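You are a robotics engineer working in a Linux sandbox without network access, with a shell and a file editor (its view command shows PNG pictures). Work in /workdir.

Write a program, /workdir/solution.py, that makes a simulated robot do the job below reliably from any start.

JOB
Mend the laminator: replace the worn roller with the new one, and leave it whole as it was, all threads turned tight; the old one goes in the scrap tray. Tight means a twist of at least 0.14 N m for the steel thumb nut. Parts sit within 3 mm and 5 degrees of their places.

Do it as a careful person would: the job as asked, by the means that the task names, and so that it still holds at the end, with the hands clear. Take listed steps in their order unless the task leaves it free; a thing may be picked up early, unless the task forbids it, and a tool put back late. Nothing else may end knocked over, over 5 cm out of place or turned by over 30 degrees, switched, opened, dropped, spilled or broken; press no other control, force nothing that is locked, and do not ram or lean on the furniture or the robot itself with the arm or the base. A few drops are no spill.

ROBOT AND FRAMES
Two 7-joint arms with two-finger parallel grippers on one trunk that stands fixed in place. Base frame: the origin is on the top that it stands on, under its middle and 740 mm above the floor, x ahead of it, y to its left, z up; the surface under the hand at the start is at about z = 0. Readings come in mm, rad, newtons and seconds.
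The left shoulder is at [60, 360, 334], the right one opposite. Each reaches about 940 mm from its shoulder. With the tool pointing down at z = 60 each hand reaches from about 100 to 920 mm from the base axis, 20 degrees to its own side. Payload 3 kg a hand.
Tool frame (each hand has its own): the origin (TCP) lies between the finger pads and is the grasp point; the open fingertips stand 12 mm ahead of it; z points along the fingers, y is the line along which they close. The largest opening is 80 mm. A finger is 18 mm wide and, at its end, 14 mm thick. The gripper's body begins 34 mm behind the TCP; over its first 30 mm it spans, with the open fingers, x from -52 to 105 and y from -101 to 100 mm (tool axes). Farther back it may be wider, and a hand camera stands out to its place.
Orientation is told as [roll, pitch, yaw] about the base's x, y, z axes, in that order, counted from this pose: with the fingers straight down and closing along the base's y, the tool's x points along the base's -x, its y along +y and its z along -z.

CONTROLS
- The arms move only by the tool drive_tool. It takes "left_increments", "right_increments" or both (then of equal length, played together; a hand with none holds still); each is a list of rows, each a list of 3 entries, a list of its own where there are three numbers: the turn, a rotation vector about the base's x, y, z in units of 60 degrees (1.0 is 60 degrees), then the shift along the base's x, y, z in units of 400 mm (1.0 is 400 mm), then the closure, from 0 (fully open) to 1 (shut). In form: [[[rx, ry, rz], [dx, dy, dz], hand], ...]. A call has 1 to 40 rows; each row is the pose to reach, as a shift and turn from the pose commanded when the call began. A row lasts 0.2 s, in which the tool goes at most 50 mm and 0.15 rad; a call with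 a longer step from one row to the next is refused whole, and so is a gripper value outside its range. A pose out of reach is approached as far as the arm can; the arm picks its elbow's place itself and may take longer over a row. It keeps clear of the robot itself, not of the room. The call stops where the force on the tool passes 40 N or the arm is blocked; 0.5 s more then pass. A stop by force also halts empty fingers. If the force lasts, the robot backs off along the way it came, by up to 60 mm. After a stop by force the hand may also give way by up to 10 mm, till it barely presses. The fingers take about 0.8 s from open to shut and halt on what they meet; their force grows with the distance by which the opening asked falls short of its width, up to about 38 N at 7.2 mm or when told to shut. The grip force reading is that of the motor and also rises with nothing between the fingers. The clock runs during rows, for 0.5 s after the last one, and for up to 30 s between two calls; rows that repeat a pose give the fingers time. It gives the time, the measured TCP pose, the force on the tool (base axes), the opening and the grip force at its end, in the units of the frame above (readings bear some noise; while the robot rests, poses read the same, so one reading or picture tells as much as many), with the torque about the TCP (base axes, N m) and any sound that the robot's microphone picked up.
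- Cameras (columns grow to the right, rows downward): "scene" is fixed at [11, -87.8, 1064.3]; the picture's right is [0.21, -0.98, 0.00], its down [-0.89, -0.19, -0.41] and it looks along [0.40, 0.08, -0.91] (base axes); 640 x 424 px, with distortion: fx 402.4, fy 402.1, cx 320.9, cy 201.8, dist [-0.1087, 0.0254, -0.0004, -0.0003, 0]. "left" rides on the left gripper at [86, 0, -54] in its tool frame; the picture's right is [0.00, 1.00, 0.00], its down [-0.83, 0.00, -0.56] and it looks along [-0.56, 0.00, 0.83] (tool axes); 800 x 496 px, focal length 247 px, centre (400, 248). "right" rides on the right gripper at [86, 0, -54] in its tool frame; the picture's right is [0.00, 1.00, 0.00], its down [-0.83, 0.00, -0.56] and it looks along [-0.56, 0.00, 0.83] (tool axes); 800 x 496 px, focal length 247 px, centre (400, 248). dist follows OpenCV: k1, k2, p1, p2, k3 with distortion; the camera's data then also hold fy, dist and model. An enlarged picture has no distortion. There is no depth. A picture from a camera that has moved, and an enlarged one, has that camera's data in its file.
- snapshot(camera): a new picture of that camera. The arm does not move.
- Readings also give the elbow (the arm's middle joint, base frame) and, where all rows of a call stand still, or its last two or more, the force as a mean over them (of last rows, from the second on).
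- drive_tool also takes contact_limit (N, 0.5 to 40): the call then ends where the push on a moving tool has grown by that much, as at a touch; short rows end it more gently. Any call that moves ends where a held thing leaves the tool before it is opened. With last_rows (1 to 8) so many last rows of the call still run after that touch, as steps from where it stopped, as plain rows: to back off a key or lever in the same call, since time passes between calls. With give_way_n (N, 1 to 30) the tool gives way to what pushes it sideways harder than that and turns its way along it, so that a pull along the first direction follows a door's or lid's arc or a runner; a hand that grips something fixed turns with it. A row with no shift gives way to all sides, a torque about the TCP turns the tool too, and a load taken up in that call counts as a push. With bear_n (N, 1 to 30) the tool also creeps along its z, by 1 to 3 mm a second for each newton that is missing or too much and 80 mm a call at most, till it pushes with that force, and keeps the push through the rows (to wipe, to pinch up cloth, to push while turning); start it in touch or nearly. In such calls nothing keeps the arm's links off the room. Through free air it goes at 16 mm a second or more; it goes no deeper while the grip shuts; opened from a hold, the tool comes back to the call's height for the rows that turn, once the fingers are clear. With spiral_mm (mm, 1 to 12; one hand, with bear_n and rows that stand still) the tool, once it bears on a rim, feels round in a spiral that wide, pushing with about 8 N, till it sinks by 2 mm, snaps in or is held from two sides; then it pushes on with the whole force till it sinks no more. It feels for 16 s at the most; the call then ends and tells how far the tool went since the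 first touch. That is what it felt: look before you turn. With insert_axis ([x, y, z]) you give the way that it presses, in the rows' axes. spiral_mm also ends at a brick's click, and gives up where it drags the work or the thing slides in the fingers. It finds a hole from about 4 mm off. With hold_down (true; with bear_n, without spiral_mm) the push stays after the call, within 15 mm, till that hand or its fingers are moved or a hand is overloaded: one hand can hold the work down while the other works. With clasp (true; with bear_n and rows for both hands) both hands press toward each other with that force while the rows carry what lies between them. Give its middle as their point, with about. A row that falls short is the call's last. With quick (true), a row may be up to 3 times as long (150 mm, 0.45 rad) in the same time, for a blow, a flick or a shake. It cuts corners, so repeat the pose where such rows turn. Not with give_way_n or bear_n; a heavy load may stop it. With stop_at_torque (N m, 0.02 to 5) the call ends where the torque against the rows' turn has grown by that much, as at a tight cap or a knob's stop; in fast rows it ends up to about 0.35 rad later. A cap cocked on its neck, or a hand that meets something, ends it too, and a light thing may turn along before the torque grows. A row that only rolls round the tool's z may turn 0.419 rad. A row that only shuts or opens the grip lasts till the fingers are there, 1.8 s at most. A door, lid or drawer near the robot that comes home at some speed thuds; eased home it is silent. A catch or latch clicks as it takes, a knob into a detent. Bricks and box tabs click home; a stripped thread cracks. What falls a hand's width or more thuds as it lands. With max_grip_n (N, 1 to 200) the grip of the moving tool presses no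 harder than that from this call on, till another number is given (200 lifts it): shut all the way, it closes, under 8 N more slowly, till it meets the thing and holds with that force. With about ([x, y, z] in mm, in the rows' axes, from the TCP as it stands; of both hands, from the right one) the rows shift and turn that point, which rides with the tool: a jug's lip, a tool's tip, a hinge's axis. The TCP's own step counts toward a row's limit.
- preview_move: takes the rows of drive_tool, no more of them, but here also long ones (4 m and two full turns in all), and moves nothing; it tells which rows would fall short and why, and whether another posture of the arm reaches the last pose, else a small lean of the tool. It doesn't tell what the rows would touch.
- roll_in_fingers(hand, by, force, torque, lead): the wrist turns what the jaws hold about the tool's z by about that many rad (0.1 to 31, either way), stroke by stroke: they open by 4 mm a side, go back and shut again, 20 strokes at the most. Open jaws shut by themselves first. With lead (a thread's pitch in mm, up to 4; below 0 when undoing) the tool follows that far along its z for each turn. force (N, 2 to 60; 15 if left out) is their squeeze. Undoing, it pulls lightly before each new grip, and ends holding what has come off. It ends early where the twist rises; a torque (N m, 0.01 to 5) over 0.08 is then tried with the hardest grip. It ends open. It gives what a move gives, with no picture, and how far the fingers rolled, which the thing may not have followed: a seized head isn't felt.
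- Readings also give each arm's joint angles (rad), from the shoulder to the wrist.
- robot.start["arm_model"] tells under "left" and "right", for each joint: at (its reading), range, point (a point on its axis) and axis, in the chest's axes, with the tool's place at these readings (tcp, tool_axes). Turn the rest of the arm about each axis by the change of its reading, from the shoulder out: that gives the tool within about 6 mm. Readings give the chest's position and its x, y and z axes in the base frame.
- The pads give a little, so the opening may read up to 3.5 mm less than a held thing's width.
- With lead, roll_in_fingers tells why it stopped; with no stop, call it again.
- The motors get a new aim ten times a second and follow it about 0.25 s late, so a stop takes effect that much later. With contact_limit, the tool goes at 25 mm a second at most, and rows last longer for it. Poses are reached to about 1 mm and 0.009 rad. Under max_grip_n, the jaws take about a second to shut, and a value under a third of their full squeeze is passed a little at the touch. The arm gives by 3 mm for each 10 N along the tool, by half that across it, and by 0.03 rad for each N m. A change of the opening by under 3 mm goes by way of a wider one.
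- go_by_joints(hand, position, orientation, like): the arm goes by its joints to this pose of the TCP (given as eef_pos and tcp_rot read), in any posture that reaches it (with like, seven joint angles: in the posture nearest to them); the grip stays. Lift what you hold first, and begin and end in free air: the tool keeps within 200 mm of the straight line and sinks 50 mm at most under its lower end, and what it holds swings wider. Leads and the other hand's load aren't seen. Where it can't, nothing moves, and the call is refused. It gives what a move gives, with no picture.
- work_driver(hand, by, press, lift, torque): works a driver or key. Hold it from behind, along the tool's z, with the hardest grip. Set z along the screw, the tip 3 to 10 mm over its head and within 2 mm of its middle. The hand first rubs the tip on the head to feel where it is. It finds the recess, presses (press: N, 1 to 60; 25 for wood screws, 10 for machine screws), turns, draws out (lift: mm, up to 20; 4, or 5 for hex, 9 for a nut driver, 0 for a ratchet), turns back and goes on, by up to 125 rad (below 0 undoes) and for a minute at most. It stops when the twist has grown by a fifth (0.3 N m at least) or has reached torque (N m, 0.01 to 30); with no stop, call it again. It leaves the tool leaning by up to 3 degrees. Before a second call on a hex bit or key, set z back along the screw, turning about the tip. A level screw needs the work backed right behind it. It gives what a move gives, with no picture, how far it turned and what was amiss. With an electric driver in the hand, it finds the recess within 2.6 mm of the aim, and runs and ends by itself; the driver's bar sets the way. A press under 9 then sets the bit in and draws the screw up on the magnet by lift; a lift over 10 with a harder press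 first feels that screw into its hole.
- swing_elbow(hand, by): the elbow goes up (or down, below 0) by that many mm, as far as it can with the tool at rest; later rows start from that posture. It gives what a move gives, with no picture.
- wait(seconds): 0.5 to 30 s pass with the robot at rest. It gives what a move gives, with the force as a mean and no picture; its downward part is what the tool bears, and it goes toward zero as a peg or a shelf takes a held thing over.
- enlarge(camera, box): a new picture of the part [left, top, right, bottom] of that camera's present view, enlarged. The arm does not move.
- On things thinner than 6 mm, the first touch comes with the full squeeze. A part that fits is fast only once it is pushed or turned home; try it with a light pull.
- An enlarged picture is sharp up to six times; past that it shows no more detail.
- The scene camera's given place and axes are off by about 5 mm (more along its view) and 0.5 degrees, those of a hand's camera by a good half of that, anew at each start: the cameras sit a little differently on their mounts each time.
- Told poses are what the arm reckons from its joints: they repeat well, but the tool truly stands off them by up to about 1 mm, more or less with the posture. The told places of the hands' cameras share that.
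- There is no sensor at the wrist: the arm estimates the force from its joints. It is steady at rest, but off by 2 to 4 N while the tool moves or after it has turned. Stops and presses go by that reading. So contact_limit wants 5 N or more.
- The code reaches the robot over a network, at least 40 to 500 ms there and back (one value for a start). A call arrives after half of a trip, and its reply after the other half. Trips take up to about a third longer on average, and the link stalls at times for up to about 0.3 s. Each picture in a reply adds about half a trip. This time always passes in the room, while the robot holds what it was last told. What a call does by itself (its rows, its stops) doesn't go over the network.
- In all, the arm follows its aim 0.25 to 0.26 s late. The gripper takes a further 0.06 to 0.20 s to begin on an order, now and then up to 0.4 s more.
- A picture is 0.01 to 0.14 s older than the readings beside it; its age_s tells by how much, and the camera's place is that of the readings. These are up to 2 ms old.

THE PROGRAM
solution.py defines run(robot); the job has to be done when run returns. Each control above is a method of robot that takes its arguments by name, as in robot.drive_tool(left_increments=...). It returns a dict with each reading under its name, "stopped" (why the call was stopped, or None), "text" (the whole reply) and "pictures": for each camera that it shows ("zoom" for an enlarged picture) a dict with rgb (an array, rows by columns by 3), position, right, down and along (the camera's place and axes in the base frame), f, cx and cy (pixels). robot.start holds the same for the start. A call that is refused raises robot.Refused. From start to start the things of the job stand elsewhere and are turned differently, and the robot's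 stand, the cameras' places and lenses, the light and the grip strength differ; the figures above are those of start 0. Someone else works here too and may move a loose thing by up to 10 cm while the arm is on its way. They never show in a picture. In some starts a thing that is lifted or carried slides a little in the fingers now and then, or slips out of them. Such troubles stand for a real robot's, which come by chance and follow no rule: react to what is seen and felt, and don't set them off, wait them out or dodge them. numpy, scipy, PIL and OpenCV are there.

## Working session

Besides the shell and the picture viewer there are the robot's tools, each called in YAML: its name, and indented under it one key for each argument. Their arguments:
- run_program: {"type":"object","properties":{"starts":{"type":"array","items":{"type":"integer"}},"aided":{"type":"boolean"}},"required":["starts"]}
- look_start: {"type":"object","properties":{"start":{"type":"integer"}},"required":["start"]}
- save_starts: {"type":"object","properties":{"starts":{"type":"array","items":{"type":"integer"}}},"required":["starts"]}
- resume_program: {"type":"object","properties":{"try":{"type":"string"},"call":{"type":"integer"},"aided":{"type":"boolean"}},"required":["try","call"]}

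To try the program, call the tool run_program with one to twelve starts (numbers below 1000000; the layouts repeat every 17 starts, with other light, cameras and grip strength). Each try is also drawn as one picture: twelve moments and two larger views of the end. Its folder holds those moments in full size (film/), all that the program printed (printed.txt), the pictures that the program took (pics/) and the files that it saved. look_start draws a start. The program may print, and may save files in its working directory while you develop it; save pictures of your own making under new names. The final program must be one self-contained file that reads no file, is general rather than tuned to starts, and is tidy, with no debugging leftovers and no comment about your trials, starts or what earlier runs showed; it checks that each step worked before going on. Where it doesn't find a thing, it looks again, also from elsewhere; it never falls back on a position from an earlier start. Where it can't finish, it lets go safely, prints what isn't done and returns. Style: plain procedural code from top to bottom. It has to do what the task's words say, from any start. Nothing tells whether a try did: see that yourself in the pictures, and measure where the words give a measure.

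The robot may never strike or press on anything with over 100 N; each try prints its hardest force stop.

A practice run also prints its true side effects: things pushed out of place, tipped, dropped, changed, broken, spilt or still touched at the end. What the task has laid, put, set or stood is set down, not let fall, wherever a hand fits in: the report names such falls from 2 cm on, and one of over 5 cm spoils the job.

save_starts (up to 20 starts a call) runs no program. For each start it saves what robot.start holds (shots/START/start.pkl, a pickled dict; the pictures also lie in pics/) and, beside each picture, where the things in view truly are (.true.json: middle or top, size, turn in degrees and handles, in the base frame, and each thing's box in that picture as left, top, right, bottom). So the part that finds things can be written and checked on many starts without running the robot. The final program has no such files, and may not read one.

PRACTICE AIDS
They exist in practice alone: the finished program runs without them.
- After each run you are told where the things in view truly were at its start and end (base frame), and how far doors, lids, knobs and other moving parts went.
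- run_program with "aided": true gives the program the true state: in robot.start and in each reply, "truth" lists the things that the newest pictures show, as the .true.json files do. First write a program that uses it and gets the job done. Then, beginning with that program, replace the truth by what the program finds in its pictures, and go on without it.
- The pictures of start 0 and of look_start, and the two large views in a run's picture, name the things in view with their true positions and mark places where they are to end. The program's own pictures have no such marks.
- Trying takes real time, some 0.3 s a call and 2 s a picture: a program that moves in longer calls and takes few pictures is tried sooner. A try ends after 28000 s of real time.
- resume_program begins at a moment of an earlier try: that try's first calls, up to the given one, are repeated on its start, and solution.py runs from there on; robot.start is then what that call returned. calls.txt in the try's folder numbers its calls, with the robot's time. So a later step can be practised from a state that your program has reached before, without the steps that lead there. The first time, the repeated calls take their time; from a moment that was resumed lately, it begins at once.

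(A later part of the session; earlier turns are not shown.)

View /workdir/ends042.png

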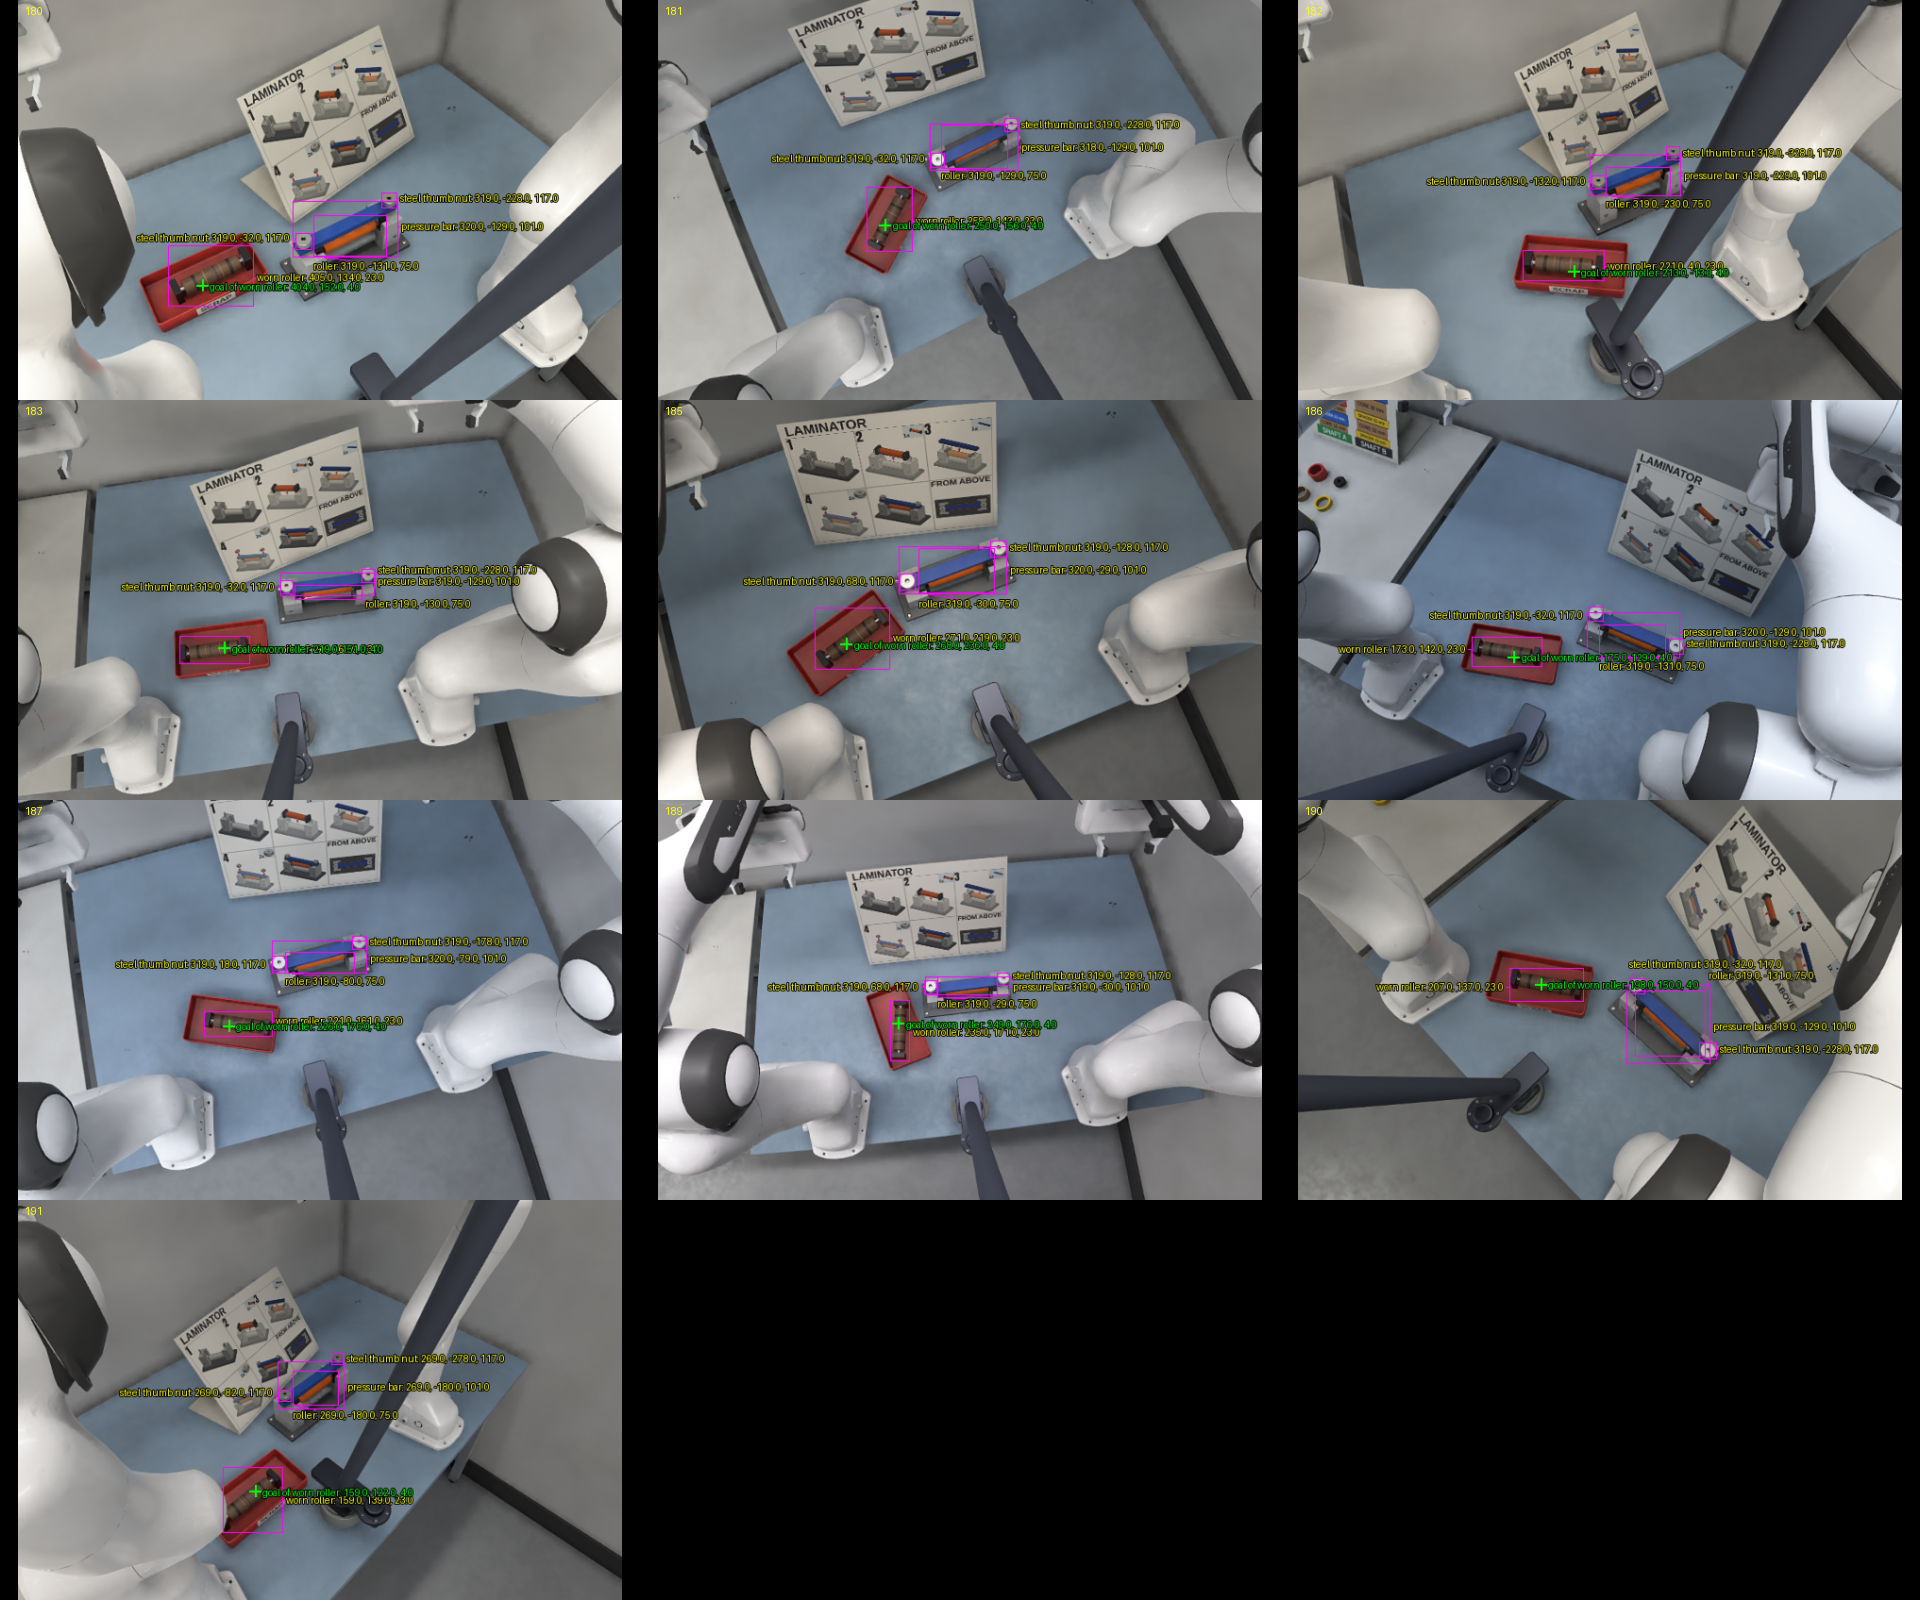

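run_program:
  starts: [192,193,194,195,196,197,198,199,200,201]

```text
start 192: the program ran to its end; ended at 1292 s after 319 calls; force stops 0; side effects: none; picture: runs/043_start192/film.png
truly, at the start (base frame, mm): roller middle [323.0, -496.0, 19.0], turned 79.0 degrees; pressure bar middle [319.0, -130.0, 101.0], turned -90.0 degrees; steel thumb nut middle [319.0, -32.0, 117.0], turned -90.0 degrees; steel thumb nut middle [319.0, -228.0, 117.0], turned -90.0 degrees; worn roller middle [319.0, -130.0, 75.0], turned -90.0 degrees; scrap top [228.0, 185.0, 4.0], turned -123.0 degrees; leaflet middle [557.0, -131.0, 133.0], turned -94.0 degrees
truly, at the end (base frame, mm): roller middle [319.0, -131.0, 75.0], turned -90.0 degrees; pressure bar middle [320.0, -129.0, 101.0], turned -90.0 degrees; steel thumb nut middle [319.0, -32.0, 117.0], turned 74.0 degrees; steel thumb nut middle [319.0, -228.0, 117.0], turned -61.0 degrees; worn roller middle [216.0, 170.0, 23.0], turned -123.0 degrees; scrap top [228.0, 186.0, 4.0], turned -123.0 degrees
Done.

start 193: the program ran to its end; ended at 1252 s after 334 calls; force stops 0; side effects: none; picture: runs/043_start193/film.png
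truly, at the start (base frame, mm): roller middle [449.0, -271.0, 19.0], turned -38.0 degrees; pressure bar middle [319.0, 20.0, 101.0], turned -90.0 degrees; steel thumb nut middle [319.0, 118.0, 117.0], turned -90.0 degrees; steel thumb nut middle [319.0, -78.0, 117.0], turned -90.0 degrees; worn roller middle [319.0, 20.0, 75.0], turned -90.0 degrees; scrap top [314.0, 338.0, 4.0], turned -81.0 degrees; leaflet middle [583.0, 58.0, 133.0], turned -107.0 degrees
truly, at the end (base frame, mm): roller middle [319.0, 20.0, 75.0], turned 90.0 degrees; pressure bar middle [319.0, 20.0, 101.0], turned -90.0 degrees; steel thumb nut middle [319.0, 118.0, 117.0], turned 137.0 degrees; steel thumb nut middle [319.0, -78.0, 117.0], turned -150.0 degrees; worn roller middle [315.0, 322.0, 23.0], turned 77.0 degrees; scrap top [314.0, 339.0, 4.0], turned -81.0 degrees
Done.

start 194: the program ran to its end; ended at 1273 s after 350 calls; force stops 0; side effects: none; picture: runs/043_start194/film.png
truly, at the start (base frame, mm): roller middle [434.0, -286.0, 19.0], turned 51.0 degrees; pressure bar middle [319.0, -30.0, 101.0], turned -90.0 degrees; steel thumb nut middle [319.0, 68.0, 117.0], turned -90.0 degrees; steel thumb nut middle [319.0, -128.0, 117.0], turned -90.0 degrees; worn roller middle [319.0, -30.0, 75.0], turned -90.0 degrees; scrap top [261.0, 275.0, 4.0], turned -78.0 degrees; leaflet middle [526.0, 80.0, 133.0], turned -100.0 degrees
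truly, at the end (base frame, mm): roller middle [319.0, -31.0, 75.0], turned 90.0 degrees; pressure bar middle [318.0, -29.0, 101.0], turned -90.0 degrees; steel thumb nut middle [319.0, 68.0, 117.0], turned -136.0 degrees; steel thumb nut middle [319.0, -128.0, 117.0], turned 121.0 degrees; worn roller middle [265.0, 262.0, 23.0], turned -78.0 degrees; scrap top [261.0, 276.0, 4.0], turned -78.0 degrees
Trying again: the bar was not brought down
Done.

start 195: the program ran to its end; ended at 1235 s after 344 calls; force stops 0; side effects: none; picture: runs/043_start195/film.png
truly, at the start (base frame, mm): roller middle [422.0, -224.0, 19.0], turned -130.0 degrees; pressure bar middle [319.0, 70.0, 101.0], turned -90.0 degrees; steel thumb nut middle [319.0, 168.0, 117.0], turned -90.0 degrees; steel thumb nut middle [319.0, -28.0, 117.0], turned -90.0 degrees; worn roller middle [319.0, 70.0, 75.0], turned -90.0 degrees; scrap top [261.0, 347.0, 4.0], turned -93.0 degrees; leaflet middle [524.0, 178.0, 133.0], turned -98.0 degrees; scrap tray middle [261.0, 347.0, 18.0], turned -93.0 degrees
truly, at the end (base frame, mm): roller middle [319.0, 70.0, 75.0], turned -90.0 degrees; pressure bar middle [319.0, 69.0, 101.0], turned -90.0 degrees; steel thumb nut middle [319.0, 168.0, 117.0], turned -137.0 degrees; steel thumb nut middle [319.0, -28.0, 117.0], turned 14.0 degrees; worn roller middle [259.0, 333.0, 23.0], turned 99.0 degrees; scrap top [261.0, 347.0, 4.0], turned -93.0 degrees
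Done.

start 196: the program ran to its end; ended at 1314 s after 391 calls; force stops 1, the hardest at 40 N; side effects: none; picture: runs/043_start196/film.png
truly, at the start (base frame, mm): roller middle [228.0, -471.0, 19.0], turned 140.0 degrees; pressure bar middle [319.0, -230.0, 101.0], turned -90.0 degrees; steel thumb nut middle [319.0, -132.0, 117.0], turned -90.0 degrees; steel thumb nut middle [319.0, -328.0, 117.0], turned -90.0 degrees; worn roller middle [319.0, -230.0, 75.0], turned -90.0 degrees; scrap top [240.0, 42.0, 4.0], turned -79.0 degrees; leaflet middle [634.0, -337.0, 133.0], turned -91.0 degrees
truly, at the end (base frame, mm): roller middle [319.0, -230.0, 75.0], turned -90.0 degrees; pressure bar middle [320.0, -229.0, 101.0], turned -90.0 degrees; steel thumb nut middle [319.0, -132.0, 117.0], turned 15.0 degrees; steel thumb nut middle [319.0, -328.0, 117.0], turned 74.0 degrees; worn roller middle [244.0, 24.0, 23.0], turned -79.0 degrees; scrap top [240.0, 41.0, 4.0], turned -79.0 degrees
Trying again: the bar is not between the fingers
Done.

start 197: the program ran to its end; ended at 1333 s after 384 calls; force stops 0; side effects: none; picture: runs/043_start197/film.png
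truly, at the start (base frame, mm): roller middle [295.0, -401.0, 19.0], turned -83.0 degrees; pressure bar middle [319.0, -130.0, 101.0], turned -90.0 degrees; steel thumb nut middle [319.0, -32.0, 117.0], turned -90.0 degrees; steel thumb nut middle [319.0, -228.0, 117.0], turned -90.0 degrees; worn roller middle [319.0, -130.0, 75.0], turned -90.0 degrees; scrap top [403.0, 151.0, 4.0], turned -90.0 degrees; leaflet middle [588.0, -259.0, 133.0], turned -78.0 degrees; scrap tray middle [403.0, 151.0, 18.0], turned -90.0 degrees
truly, at the end (base frame, mm): roller middle [319.0, -131.0, 75.0], turned 90.0 degrees; pressure bar middle [319.0, -129.0, 101.0], turned -90.0 degrees; steel thumb nut middle [319.0, -32.0, 117.0], turned 92.0 degrees; steel thumb nut middle [319.0, -228.0, 117.0], turned -135.0 degrees; worn roller middle [404.0, 132.0, 23.0], turned -90.0 degrees; scrap top [404.0, 151.0, 4.0], turned -90.0 degrees
Trying again: the left hand fell short: stopped in row 8 (left hand): the held thing left the tool; the commanded pose is now the measured one
Trying again: the right hand fell short: stopped in row 9 (right hand): the held thing left the tool; the commanded pose is now the measured one
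Done.

start 198: the program ran to its end; ended at 1332 s after 365 calls; force stops 0; side effects: none; picture: runs/043_start198/film.png
truly, at the start (base frame, mm): roller middle [197.0, -73.0, 19.0], turned 106.0 degrees; pressure bar middle [319.0, -130.0, 101.0], turned -90.0 degrees; steel thumb nut middle [319.0, -32.0, 117.0], turned -90.0 degrees; steel thumb nut middle [319.0, -228.0, 117.0], turned -90.0 degrees; worn roller middle [319.0, -130.0, 75.0], turned -90.0 degrees; scrap top [250.0, 155.0, 4.0], turned -54.0 degrees; leaflet middle [620.0, -61.0, 133.0], turned -97.0 degrees
truly, at the end (base frame, mm): roller middle [319.0, -130.0, 75.0], turned -90.0 degrees; pressure bar middle [319.0, -129.0, 101.0], turned -91.0 degrees; steel thumb nut middle [319.0, -32.0, 117.0], turned 101.0 degrees; steel thumb nut middle [319.0, -228.0, 117.0], turned -136.0 degrees; worn roller middle [260.0, 145.0, 23.0], turned -54.0 degrees; scrap top [250.0, 156.0, 4.0], turned -54.0 degrees
Done.

start 199: the program ran to its end; ended at 1376 s after 373 calls; force stops 0; side effects: none; picture: runs/043_start199/film.png
truly, at the start (base frame, mm): roller middle [212.0, -525.0, 19.0], turned 18.0 degrees; pressure bar middle [319.0, -230.0, 101.0], turned -90.0 degrees; steel thumb nut middle [319.0, -132.0, 117.0], turned -90.0 degrees; steel thumb nut middle [319.0, -328.0, 117.0], turned -90.0 degrees; worn roller middle [319.0, -230.0, 75.0], turned -90.0 degrees; scrap top [213.0, -13.0, 4.0], turned -124.0 degrees; leaflet middle [602.0, -276.0, 133.0], turned -73.0 degrees
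truly, at the end (base frame, mm): roller middle [319.0, -230.0, 75.0], turned 90.0 degrees; pressure bar middle [319.0, -231.0, 101.0], turned -90.0 degrees; steel thumb nut middle [319.0, -132.0, 118.0], turned -53.0 degrees; steel thumb nut middle [319.0, -328.0, 118.0], turned 28.0 degrees; worn roller middle [218.0, 3.0, 23.0], turned -124.0 degrees; scrap top [213.0, -13.0, 4.0], turned -124.0 degrees
Done.

start 200: the program ran to its end; ended at 1284 s after 330 calls; force stops 0; side effects: none; picture: runs/043_start200/film.png
truly, at the start (base frame, mm): roller middle [382.0, -363.0, 19.0], turned -20.0 degrees; pressure bar middle [319.0, -130.0, 101.0], turned -90.0 degrees; steel thumb nut middle [319.0, -32.0, 117.0], turned -90.0 degrees; steel thumb nut middle [319.0, -228.0, 117.0], turned -90.0 degrees; worn roller middle [319.0, -130.0, 75.0], turned -90.0 degrees; scrap top [219.0, 150.0, 4.0], turned -91.0 degrees; leaflet middle [537.0, -66.0, 133.0], turned -75.0 degrees
truly, at the end (base frame, mm): roller middle [319.0, -130.0, 75.0], turned 90.0 degrees; pressure bar middle [319.0, -129.0, 101.0], turned -89.0 degrees; steel thumb nut middle [319.0, -32.0, 117.0], turned 44.0 degrees; steel thumb nut middle [319.0, -228.0, 117.0], turned -106.0 degrees; worn roller middle [219.0, 167.0, 23.0], turned -91.0 degrees; scrap top [219.0, 151.0, 4.0], turned -91.0 degrees
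Done.

start 201: the program ran to its end; ended at 1236 s after 331 calls; force stops 0; side effects: none; picture: runs/043_start201/film.png
truly, at the start (base frame, mm): roller middle [298.0, -491.0, 19.0], turned 135.0 degrees; pressure bar middle [319.0, -130.0, 101.0], turned -90.0 degrees; steel thumb nut middle [319.0, -32.0, 117.0], turned -90.0 degrees; steel thumb nut middle [319.0, -228.0, 117.0], turned -90.0 degrees; worn roller middle [319.0, -130.0, 75.0], turned -90.0 degrees; scrap top [184.0, 143.0, 4.0], turned -105.0 degrees; leaflet middle [536.0, -130.0, 133.0], turned -75.0 degrees
truly, at the end (base frame, mm): roller middle [319.0, -131.0, 75.0], turned 90.0 degrees; pressure bar middle [320.0, -129.0, 101.0], turned -90.0 degrees; steel thumb nut middle [319.0, -32.0, 117.0], turned -16.0 degrees; steel thumb nut middle [319.0, -228.0, 117.0], turned 39.0 degrees; worn roller middle [187.0, 160.0, 23.0], turned -105.0 degrees; scrap top [184.0, 143.0, 4.0], turned -105.0 degrees
Done.
```

View /workdir/runs/043_start199/film.png

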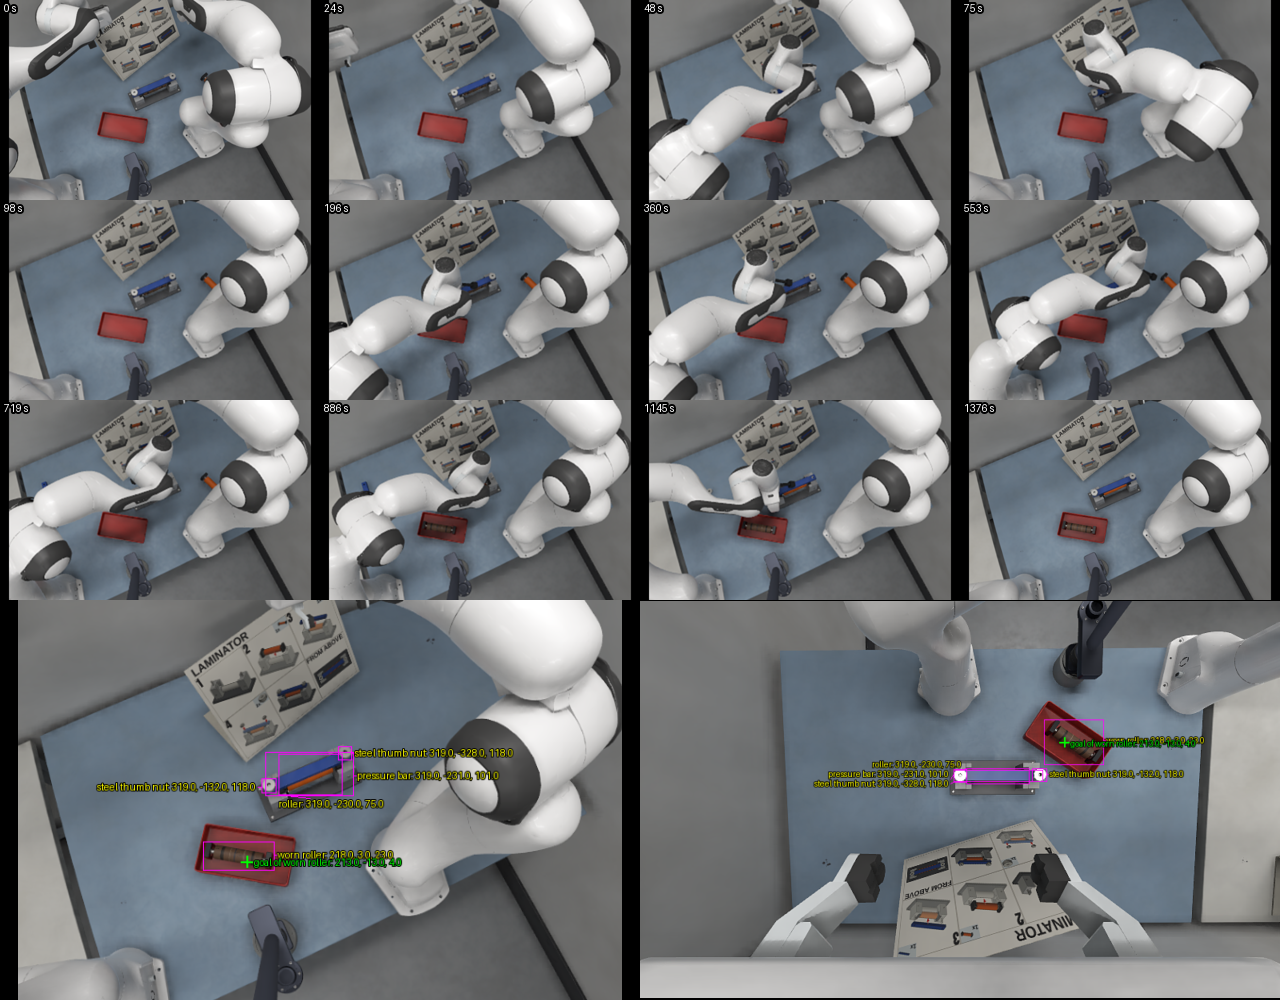

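View /workdir/runs/043_start196/film.png

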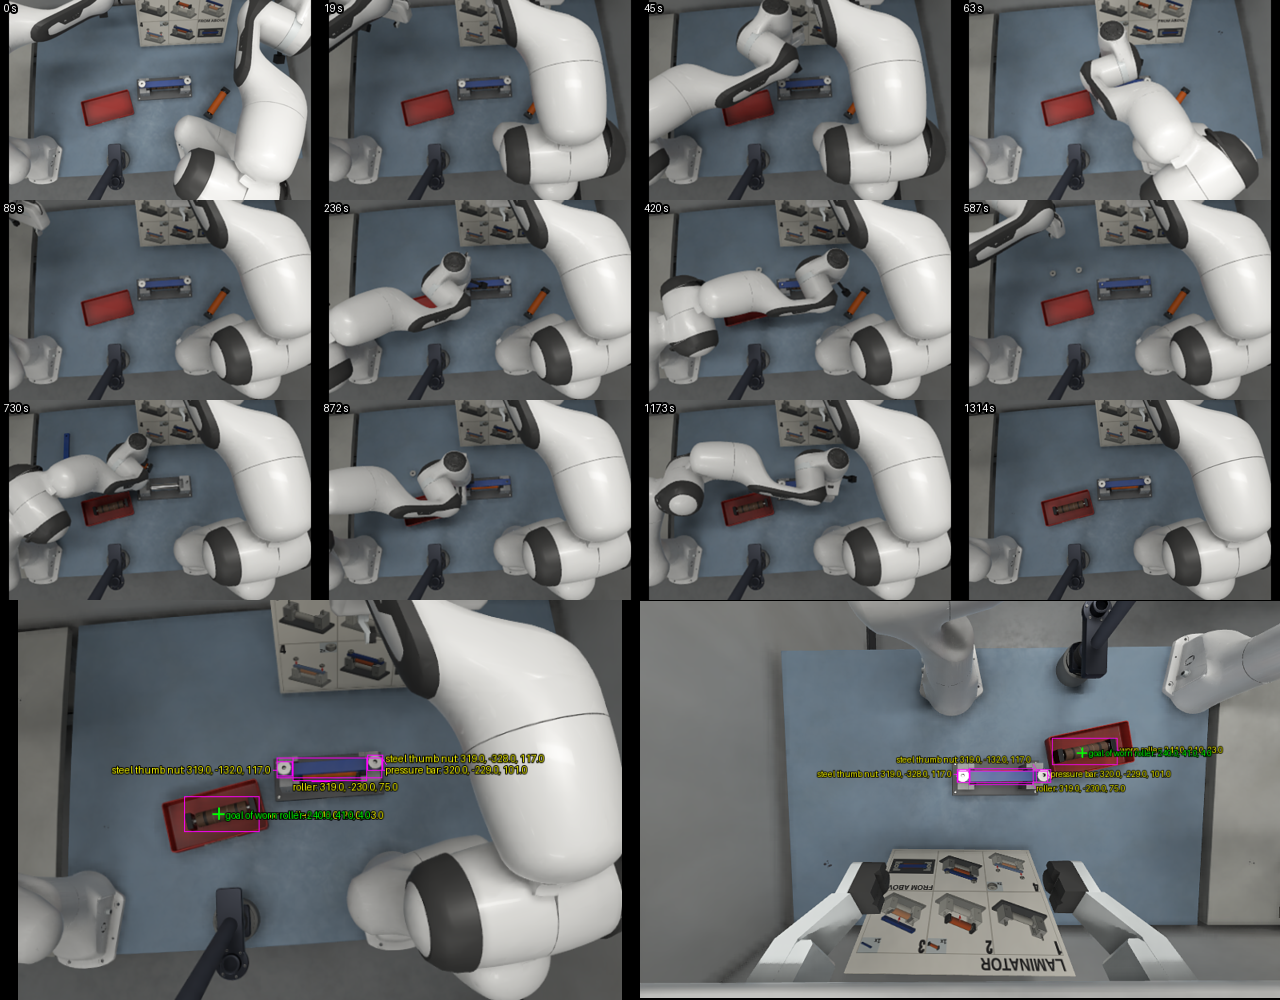

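```bash
cd /workdir; grep -n "^def " solution.py | sed -n 60,140p; tail -130 runs/043_start199/calls.txt | tr '\n' ';'; ls runs/043_start199/pics | tail -40 | tr '\n' ' '
```

```text
658:def level_guesses(view, thing, p, R):
668:def odd_guesses(view, thing, p, R):
681:def best_guess(view, guesses, slack):
696:def best_pose(view, thing, p, R):
714:def lies_level(thing):
718:def spot(robot, views, thing, radius=2000, least=0.6):
744:def seems_unmoved(views, thing):
749:def find(robot, thing):
772:def map_bench(views):
789:def solid(p, R, size):
793:def find_leaflet(views):
812:def map_fixtures(leaflet):
834:def map_all(robot, frame):
846:def survey(robot):
868:def nut_pixels(view):
877:def fit_mount(views, nuts):
891:def calibrate(robot, hand):
911:def seat_pose(hand, thing):
916:def hover_over(p):
922:def room_round(thing, points):
931:def cramp(thing, p, R, opening):
941:def way_in(thing, p, R, opening):
950:def goal_over(thing, p, R, cost):
958:def grudge(p, R):
964:def grip_pose(p, R, grip):
969:def grip_goals(thing, p, R, any_grip):
985:def plain_cost(hand, thing, poses):
990:def drag_goals(thing):
1014:def free_poses(thing, start, hands):
1034:def tray_poses():
1046:def move_to(robot, hand, p, R=None, **options):
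1053:def holding(hand, thing):
1058:def take_up(hand, thing, p, R):
1067:def look_in_hand(robot, hand):
1084:def centre_on_stud(robot, hand, nut):
1097:def roll(robot, hand, way, **options):
1103:def pull_off(robot, hand):
1118:def unscrew(robot, hand, nut):
1127:def come_to_grip(robot, hand, thing, any_grip):
1158:def stayed(thing, before):
1162:def pick_up(robot, hand, thing, any_grip):
1180:def drag(robot, hand, thing, goals, shifts):
1199:def tool_for(hand, p, R):
1205:def carry_over(robot, hand, poses, reversing=0):
1215:def release(robot, hand, p, R):
1223:def rise(robot, hand):
1230:def lay_down(robot, hand, p, R):
1245:def put_on_bench(robot, hand, taker):
1257:def on_bench(thing):
1263:def put_in_tray(robot, hand):
1279:def in_tray(thing):
1284:def put_in_seat(robot, hand):
1305:def twist_stood(robot, hand):
1318:def screw_down(robot, hand, nut):
1327:def seen_seated(robot, hand, thing):
1338:def choose_hands(thing, target):
1352:def best_hand(goals):
1357:def drag_if_cramped(robot, thing, grip_cost):
1369:def attempt(robot, thing, target):
1403:def let_go(robot, hand):
1411:def clear_hands(robot):
1437:def bring(robot, thing, target):
1456:def new_thing(name, kind, seat=None, seated=False):
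1460:def run(robot):
244 865.9 s drive_tool;245 886.2 s drive_tool;246 887.8 s drive_tool;247 890.1 s drive_tool;248 891.6 s drive_tool;249 892.0 s snapshot;250 893.8 s wait;251 895.9 s go_by_joints;252 897.5 s go_by_joints;253 899.1 s go_by_joints;254 901.4 s go_by_joints;255 901.8 s snapshot;256 902.4 s snapshot;257 905.8 s enlarge;258 909.3 s go_by_joints;259 911.3 s go_by_joints;260 913.1 s go_by_joints;261 913.6 s snapshot;262 915.7 s drive_tool;263 919.6 s drive_tool;264 920.0 s snapshot;265 921.7 s drive_tool;266 922.9 s drive_tool;267 925.4 s drive_tool;268 928.3 s go_by_joints;269 930.1 s go_by_joints;270 932.5 s go_by_joints;271 934.4 s go_by_joints;272 934.8 s snapshot;273 936.9 s drive_tool;274 939.1 s drive_tool;275 947.0 s drive_tool;276 948.3 s drive_tool;277 950.2 s drive_tool;278 951.7 s drive_tool;279 952.1 s snapshot;280 953.9 s wait;281 956.0 s go_by_joints;282 957.8 s go_by_joints;283 959.4 s go_by_joints;284 959.8 s snapshot;285 960.4 s snapshot;286 962.0 s enlarge;287 966.6 s go_by_joints;288 968.5 s go_by_joints;289 970.3 s go_by_joints;290 970.7 s snapshot;291 971.3 s enlarge;292 974.5 s drive_tool;293 978.2 s drive_tool;294 978.6 s snapshot;295 980.3 s drive_tool;296 981.5 s drive_tool;297 984.2 s drive_tool;298 986.6 s go_by_joints;299 989.1 s go_by_joints;300 989.4 s snapshot;301 991.8 s drive_tool;302 994.1 s drive_tool;303 1000.8 s drive_tool;304 1002.5 s drive_tool;305 1002.9 s snapshot;306 1004.4 s drive_tool;307 1071.3 s roll_in_fingers;308 1071.6 s snapshot;309 1073.7 s drive_tool;310 1145.3 s roll_in_fingers;311 1146.8 s drive_tool;312 1148.2 s wait;313 1149.3 s drive_tool;314 1150.6 s wait;315 1152.3 s drive_tool;316 1154.0 s drive_tool;317 1155.5 s drive_tool;318 1155.8 s snapshot;319 1157.4 s wait;320 1159.9 s go_by_joints;321 1162.1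 s go_by_joints;322 1164.3 s go_by_joints;323 1166.6 s go_by_joints;324 1166.9 s snapshot;325 1167.5 s snapshot;326 1169.0 s enlarge;327 1172.7 s go_by_joints;328 1174.5 s go_by_joints;329 1176.5 s go_by_joints;330 1176.9 s snapshot;331 1177.5 s enlarge;332 1179.8 s drive_tool;333 1183.6 s drive_tool;334 1183.9 s snapshot;335 1185.8 s drive_tool;336 1187.1 s drive_tool;337 1189.8 s drive_tool;338 1192.9 s go_by_joints;339 1194.7 s go_by_joints;340 1196.4 s go_by_joints;341 1196.8 s snapshot;342 1198.3 s drive_tool;343 1200.6 s drive_tool;344 1205.6 s drive_tool;345 1207.1 s drive_tool;346 1207.4 s snapshot;347 1209.0 s drive_tool;348 1274.4 s roll_in_fingers;349 1274.8 s snapshot;350 1276.9 s drive_tool;351 1345.3 s roll_in_fingers;352 1346.6 s drive_tool;353 1348.0 s wait;354 1349.1 s drive_tool;355 1350.4 s wait;356 1351.6 s drive_tool;357 1352.9 s wait;358 1354.0 s drive_tool;359 1355.4 s wait;360 1356.7 s drive_tool;361 1358.3 s drive_tool;362 1359.9 s drive_tool;363 1360.3 s snapshot;364 1361.9 s wait;365 1365.0 s go_by_joints;366 1366.3 s go_by_joints;367 1367.8 s go_by_joints;368 1369.7 s go_by_joints;369 1371.3 s go_by_joints;370 1371.7 s snapshot;371 1372.2 s snapshot;372 1374.6 s enlarge;373 1376.3 s wait;326_left.json 326_left.png 327_zoom.json 327_zoom.png 330_left.json 330_left.png 337_left.json 337_left.png 342_left.json 342_left.png 346_left.json 346_left.png 357_left.json 357_left.png 363_left.json 363_left.png 364_right.json 364_right.png 365_zoom.json 365_zoom.png 369_left.json 369_left.png 370_zoom.json 370_zoom.png 373_left.json 373_left.png 380_left.json 380_left.png 386_left.json 386_left.png 390_left.json 390_left.png 405_left.json 405_left.png 412_left.json 412_left.png 413_right.json 413_right.png 414_zoom.json 414_zoom.png 
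```

```bash
cd /workdir; sed -n 1044,1130p solution.py; sed -n 1284,1481p solution.py; ls shots | head -3; f=$(ls shots/*/pics/*.true.json shots/*/*.true.json 2>/dev/null | head -1); echo $f; head -c 1500 $f
```

```text
# ---------------------------------------------------------------- taking and putting

def move_to(robot, hand, p, R=None, **options):
    """Glide to a pose, and make sure of having arrived."""
    reply = glide(robot, hand, p, R, **options)
    if 'left the tool' in (reply['stopped'] or '') or norm(S[hand]['p'] - p) > 3.5:
        raise Trouble('the %s hand fell short: %s' % (hand, reply['stopped']))


def holding(hand, thing):
    least, most = thing['kind']['widths']
    return S[hand]['closure'] == 1 and least < S[hand]['width'] < most


def take_up(hand, thing, p, R):
    """Note that the hand holds the thing, which is at this pose."""
    arm, (length, _, height) = S[hand], thing['kind']['size']
    offset, axes = (p - arm['p']) @ arm['R'], arm['R'].T @ R
    line = offset + np.linspace(-1, 1, 5)[:, None] * (length / 2 - 15) * axes[:, 0]
    arm.update(holds=thing, offset=offset, axes=axes, load=np.c_[line, np.full(5, 9 + height / 2)])
    thing.update(seated=False, p=p, R=level(R))


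def look_in_hand(robot, hand):
    """See how the held thing sits in the fingers now; tells whether that worked."""
    arm = S[hand]
    thing, view = arm['holds'], look(robot, hand, past_load=False)
    if arm['width'] < 8:
        raise Trouble('the %s has left the fingers' % thing['name'])
    small, parts = 'quarters' in thing['kind'], thing['kind'].get('held_parts', thing['kind']['parts'])
    for angles in [[0]] if small else [[0], [-0.08, 0.08, -0.17, 0.17]]:
        guesses = [(arm['p'] + arm['R'] @ rot_y(a) @ arm['offset'] - sunk * UP, arm['R'] @ rot_y(a) @ arm['axes'])
                   for sunk in ((0, 3, 6, 9, -3) if small else (0, 6)) for a in angles]
        p, R, support = best_fit(view, parts, guesses, *((PLUMB, 1) if small else (LOOSE, 6)))
        if support > 0.7 and holding(hand, thing):
            take_up(hand, thing, p, R)
            return True
    return False


def centre_on_stud(robot, hand, nut):
    """Set the open fingers upright round a nut on its stud; gives the nut's height over its seat."""
    p, R = seat_pose(hand, nut)
    seen, _, support = best_fit(look(robot, hand), NUT['parts'], [(p + z * UP, R) for z in (0, 3, 6, 9)], PLUMB, 0.5)
    if support < 0.65:
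        nut['seated'] = False
        raise Trouble('the %s is not on its stud' % nut['name'])
    nut['p'] = np.r_[p[:2], seen[2]]
    S[hand]['closure'] = 1 - NUT['opening'] / 80
    glide(robot, hand, *grip_pose(nut['p'], level(-S[hand]['R']), NUT['grip']))
    return seen[2] - p[2]


def roll(robot, hand, way, **options):
    """Turn a nut on its stud, down (way 1) or up (-1); gives the reason for stopping early."""
    reply = note(robot.roll_in_fingers(hand=hand, by=31 * way, force=20, lead=1.25 * way, **options))
    return reply['stopped'] or ''


def pull_off(robot, hand):
    """Turn a nut at the end of its thread further back under a light pull; tells whether it came up."""
    arm, p = S[hand], S[hand]['p']
    for _ in range(2):
        glide(robot, hand, p, rot_z(-0.8) @ arm['R'])
        jaws(robot, hand, 0, max_grip_n=200)
        glide(robot, hand, p + 3 * UP, rot_z(0.8) @ arm['R'], contact_limit=15)
        glide(robot, hand, p + 8 * UP, step=4, contact_limit=15)
        if arm['p'][2] > p[2] + 6:
            return True
        jaws(robot, hand, NUT['opening'])
    glide(robot, hand, p)
    return False


def unscrew(robot, hand, nut):
    """Turn a nut up till it is off its thread and in the fingers."""
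    centre_on_stud(robot, hand, nut)
    for _ in range(7):
        if 'come off' in roll(robot, hand, -1) or (centre_on_stud(robot, hand, nut) > 7.3 and pull_off(robot, hand)):
            return
    raise Trouble('the %s does not come off' % nut['name'])


def come_to_grip(robot, hand, thing, any_grip):
    """Bring the open fingers down round a thing, watching that it stays where it is; gives the grip."""
    for _ in range(5):
        if thing['seated']:
def put_in_seat(robot, hand):
    """Feel the held thing down into its seat in the laminator, and let go of it there."""
    arm, thing = S[hand], S[hand]['holds']
    kind, (p, R) = thing['kind'], seat_pose(hand, thing)
    p, R = carry_over(robot, hand, [(p + 7.5 * (kind is NUT) * UP, R, 0)], 6 * (kind is BAR))
    for spiral in (5, 7, 9):
        if not look_in_hand(robot, hand):
            raise Trouble('the %s sits askew in the fingers' % thing['name'])
        tcp, axes = tool_for(hand, p, R)
        move_to(robot, hand, hover_over(tcp), axes)
        move_to(robot, hand, tcp + kind['entry'] * UP, axes, step=10, contact_limit=12)
        note(robot.drive_tool(**{hand + '_increments': [[[0, 0, 0], [0, 0, 0], 1]] * 5},
                              bear_n=kind['press'], spiral_mm=spiral, insert_axis=[0, 0, -1]))
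        if holding(hand, thing) and -5.5 < arm['p'][2] - tcp[2] < 2.5:
            release(robot, hand, arm['p'] + arm['R'] @ arm['offset'], R)
            thing['seated'] = True
            return
        glide(robot, hand, hover_over(arm['p']), step=8)
    raise Trouble('the %s does not go into its seat' % thing['name'])


def twist_stood(robot, hand):
    """Grip a nut hard and turn it on in small steps; gives the twist that it stands then."""
    jaws(robot, hand, 0, max_grip_n=200)
    resting = note(robot.wait(seconds=0.5))[hand + '_wrist_torque'][2]
    for _ in range(6):
        glide(robot, hand, R=rot_z(-0.05) @ S[hand]['R'])
        twist = note(robot.wait(seconds=0.5))[hand + '_wrist_torque'][2] - resting
        if twist > 0.3:
            break
    jaws(robot, hand, NUT['opening'])
    return twist


def screw_down(robot, hand, nut):
    """Turn a nut that rests on its stud down, till it is tight."""
    for _ in range(7):
        if (centre_on_stud(robot, hand, nut) < 9.5 and 'torque asked' in roll(robot, hand, 1, torque=0.25)
                and twist_stood(robot, hand) > 0.25):
            return
    raise Trouble('the %s does not get tight' % nut['name'])


def seen_seated(robot, hand, thing):
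    """Look down on the thing's seat, and tell whether it is in there."""
    (p, R), view, parts = seat_pose(hand, thing), look(robot, hand), thing['kind']['parts']
    seen, axes, support = fit(view, parts, p, R, *((PLUMB, 1) if thing['kind'] is NUT else (LEVEL, 4)))
    if thing['kind'] is not NUT:
        seen, axes, support = max((seen, axes, support + 0.05), fit(view, parts, p, R, LOOSE, 4), key=lambda found: found[2])
    return support > 0.5 and norm(seen - p) < 4.5 and (thing['kind'] is NUT or axes[:, 0] @ R[:, 0] > 0.997)


# ---------------------------------------------------------------- the job

def choose_hands(thing, target):
    """The hand to take the thing, the hand that reaches its target best, and whether it must be laid down between."""
    here, there = {}, {}
    for hand in HANDS:
        pose = seat_pose(hand, thing) if thing['seated'] else (thing['p'], thing['R'])
        goals = [] if target == 'bench' else tray_poses() if target == 'tray' else [seat_pose(hand, thing)]
        upright = dict(thing, kind=NUT) if 'quarters' in thing['kind'] else thing
        here[hand] = S[hand]['mishaps'] + plain_cost(hand, thing, [pose])
        there[hand] = S[hand]['mishaps'] + min(60, plain_cost(hand, upright, goals)) if goals else 0
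    hand, taker = min(HANDS, key=lambda h: here[h] + there[h]), min(HANDS, key=there.get)
    relay = here[hand] > 25 + S[hand]['mishaps'] or there[hand] > there[taker] + 12 or not (thing['seated'] or on_bench(thing))
    return min(HANDS, key=here.get) if relay else hand, taker, relay


def best_hand(goals):
    """The cost of the best of these goals, and the hand for it."""
    return min((S[hand]['mishaps'] + least_cost(hand, goals), hand) for hand in HANDS)


def drag_if_cramped(robot, thing, grip_cost):
    """Draw a thing on the bench to a roomier place, if that is much easier than gripping it; tells whether it was."""
    if grip_cost < 28 or thing['p'][2] > thing['kind']['size'][2] / 2 + 14 or gap_to(S['tray'], thing['p']) < 0:
        return False
    goals, shifts = drag_goals(thing)
    cost, hand = best_hand(goals)
    if not cost + 15 < grip_cost:
        return False
    drag(robot, hand, thing, goals, shifts)
    return True


def attempt(robot, thing, target):
    """One go at bringing a thing to the 'bench', the 'tray' or its 'seat'; tells whether it is there now."""
    if S['tray']['p'] is None:
        find(robot, S['tray'])
    find(robot, thing)
    if (target == 'bench' and on_bench(thing)) or (target == 'tray' and in_tray(thing)):
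        return True
    hand, taker, relay = choose_hands(thing, target)
    if relay and not thing['seated']:
        cost, hand = best_hand(grip_goals(thing, thing['p'], thing['R'], True)[0])
        if drag_if_cramped(robot, thing, cost):
            return False
    S[hand]['mishaps'] += 3
    plain = pick_up(robot, hand, thing, relay and not thing['seated'])
    quarters = thing['kind'].get('quarters')
    if quarters and plain:
        thing['kind'] = NUTS[quarters - 1]
        S[hand]['axes'] = S[hand]['axes'] @ rot_y(-1.5)
    if relay or quarters or target == 'bench':
        put_on_bench(robot, hand, hand if target == 'bench' else taker)
    elif target == 'tray':
        put_in_tray(robot, hand)
    else:
        put_in_seat(robot, hand)
        if thing['kind'] is NUT:
            screw_down(robot, hand, thing)
        rise(robot, hand)
        if not seen_seated(robot, hand, thing):
            thing['seated'] = thing['kind'] is NUT
            raise Trouble('the %s does not sit in its place' % thing['name'])
    S[hand]['mishaps'] -= 3
    return on_bench(thing) if target == 'bench' else in_tray(thing) if target == 'tray' else thing['seated']


def let_go(robot, hand):
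    """Lower the held thing straight down till it rests, and open the fingers."""
    arm = S[hand]
    glide(robot, hand, arm['p'] * [1, 1, 0] + 12 * UP, step=10, contact_limit=8)
    release(robot, hand, arm['p'] + arm['R'] @ arm['offset'], arm['R'] @ arm['axes'])
    rise(robot, hand)


def clear_hands(robot):
    """Set down what a hand still holds, and park both."""
    note(robot.wait(seconds=0.5))
    for hand in HANDS:
        arm = S[hand]
        for tries_left in (4, 3, 2, 1, 0):
            if arm['holds'] is not None and arm['width'] < 8:
                arm['holds']['p'] = arm['p'] * [1, 1, 0] + arm['holds']['kind']['size'][2] / 2 * UP
                arm['holds'] = None
            if arm['holds'] is not None and tries_left < 2:
                let_go(robot, hand)
            if arm['holds'] is None and arm['closure'] == 1:
                jaws(robot, hand, arm['width'] + 18)
            if arm['p'][2] < hover_over(arm['p'])[2] - 5 and (arm['closure'] or clearance(hand, arm['q'][None])[0] < 4):
                rise(robot, hand)
            try:
                if arm['holds'] is not None:
                    put_on_bench(robot, hand, hand)
                if arm['closure']:
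                    jaws(robot, hand, 80)
                park(robot, hand)
                break
            except (Trouble, robot.Refused) as trouble:
                print('While clearing the hands:', trouble)


def bring(robot, thing, target):
    """Go on trying till the thing is at its target, with both hands parked."""
    S['blocked'], troubles = [], 0
    for hand in HANDS:
        S[hand]['mishaps'] = 0
    for _ in range(20):
        try:
            done = attempt(robot, thing, target)
        except (Trouble, robot.Refused) as trouble:
            print('Trying again:', trouble)
            done, troubles = False, troubles + (3 if 'not to be seen' in str(trouble) else 1)
        clear_hands(robot)
        if done:
            return
        if troubles > 8:
            break
    raise Trouble('the %s could not be brought to the %s' % (thing['name'], target))


def new_thing(name, kind, seat=None, seated=False):
    return dict(name=name, kind=kind, seat=seat, seated=seated, p=None, R=np.eye(3))


def run(robot):
    """Take the laminator apart, scrap the worn roller, build it up with the new one, and check the tray again."""
    read_arms(robot.start)
    S['tray'] = new_thing('tray', TRAY)
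    new, worn = new_thing('new roller', ROLLER, -26 * UP), new_thing('worn roller', WORN, -26 * UP, True)
    bar = new_thing('bar', BAR, 0 * UP, True)
    nuts = [new_thing(name, NUT, top - 8.5 * UP, True) for name, top in zip(('first nut', 'second nut'), NUT_TOPS)]
    S['things'] = [S['tray'], new, worn, bar] + nuts
    steps = [(nuts[0], 'bench'), (nuts[1], 'bench'), (bar, 'bench'), (worn, 'tray'),
             (new, 'seat'), (bar, 'seat'), (nuts[0], 'seat'), (nuts[1], 'seat'), (worn, 'tray')]
    try:
        survey(robot)
        for hand in HANDS:
            calibrate(robot, hand)
        map_all(robot, S['left']['frame'])
        while steps:
            bring(robot, *steps[0])
            steps.pop(0)
        print('Done.')
    except (Trouble, robot.Refused) as trouble:
        print('Stopped: %s. Not done: %s.' % (trouble, ', '.join('%s to the %s' % (t['name'], to) for t, to in steps)))
        clear_hands(robot)
0
1
10
shots/0/pics/000_left.true.json
{"time_s": 0.0, "things": [{"name": "roller", "centre": [291.0, -353.0, 19.0], "size": [164.0, 38.0, 38.0], "yaw": -47.0, "tilt": 0, "foot_top_z": [0.0, 38.0]}, {"name": "pressure bar", "centre": [319.0, -80.0, 101.0], "size": [226.0, 26.0, 14.0], "yaw": -90.0, "tilt": 0, "foot_top_z": [94.0, 108.0]}, {"name": "steel thumb nut", "centre": [319.0, 18.0, 117.0], "size": [30.0, 30.0, 17.0], "yaw": -90.0, "tilt": 0, "foot_top_z": [108.0, 125.0]}, {"name": "steel thumb nut", "centre": [319.0, -178.0, 117.0], "size": [30.0, 30.0, 17.0], "yaw": -90.0, "tilt": 0, "foot_top_z": [108.0, 125.0]}, {"name": "worn roller", "centre": [319.0, -80.0, 75.0], "size": [164.0, 38.0, 38.0], "yaw": -90.0, "tilt": 0, "foot_top_z": [56.0, 94.0]}, {"name": "scrap", "top": [226.0, 176.0, 4.0], "size": [224.0, 114.0], "yaw": -113.0}, {"name":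 "leaflet", "centre": [637.0, -111.0, 133.0], "size": [420.0, 193.0, 265.0], "yaw": -98.0, "tilt": 0, "foot_top_z": [0.0, 265.0], "box": [0, 12, 400, 246]}]}
```

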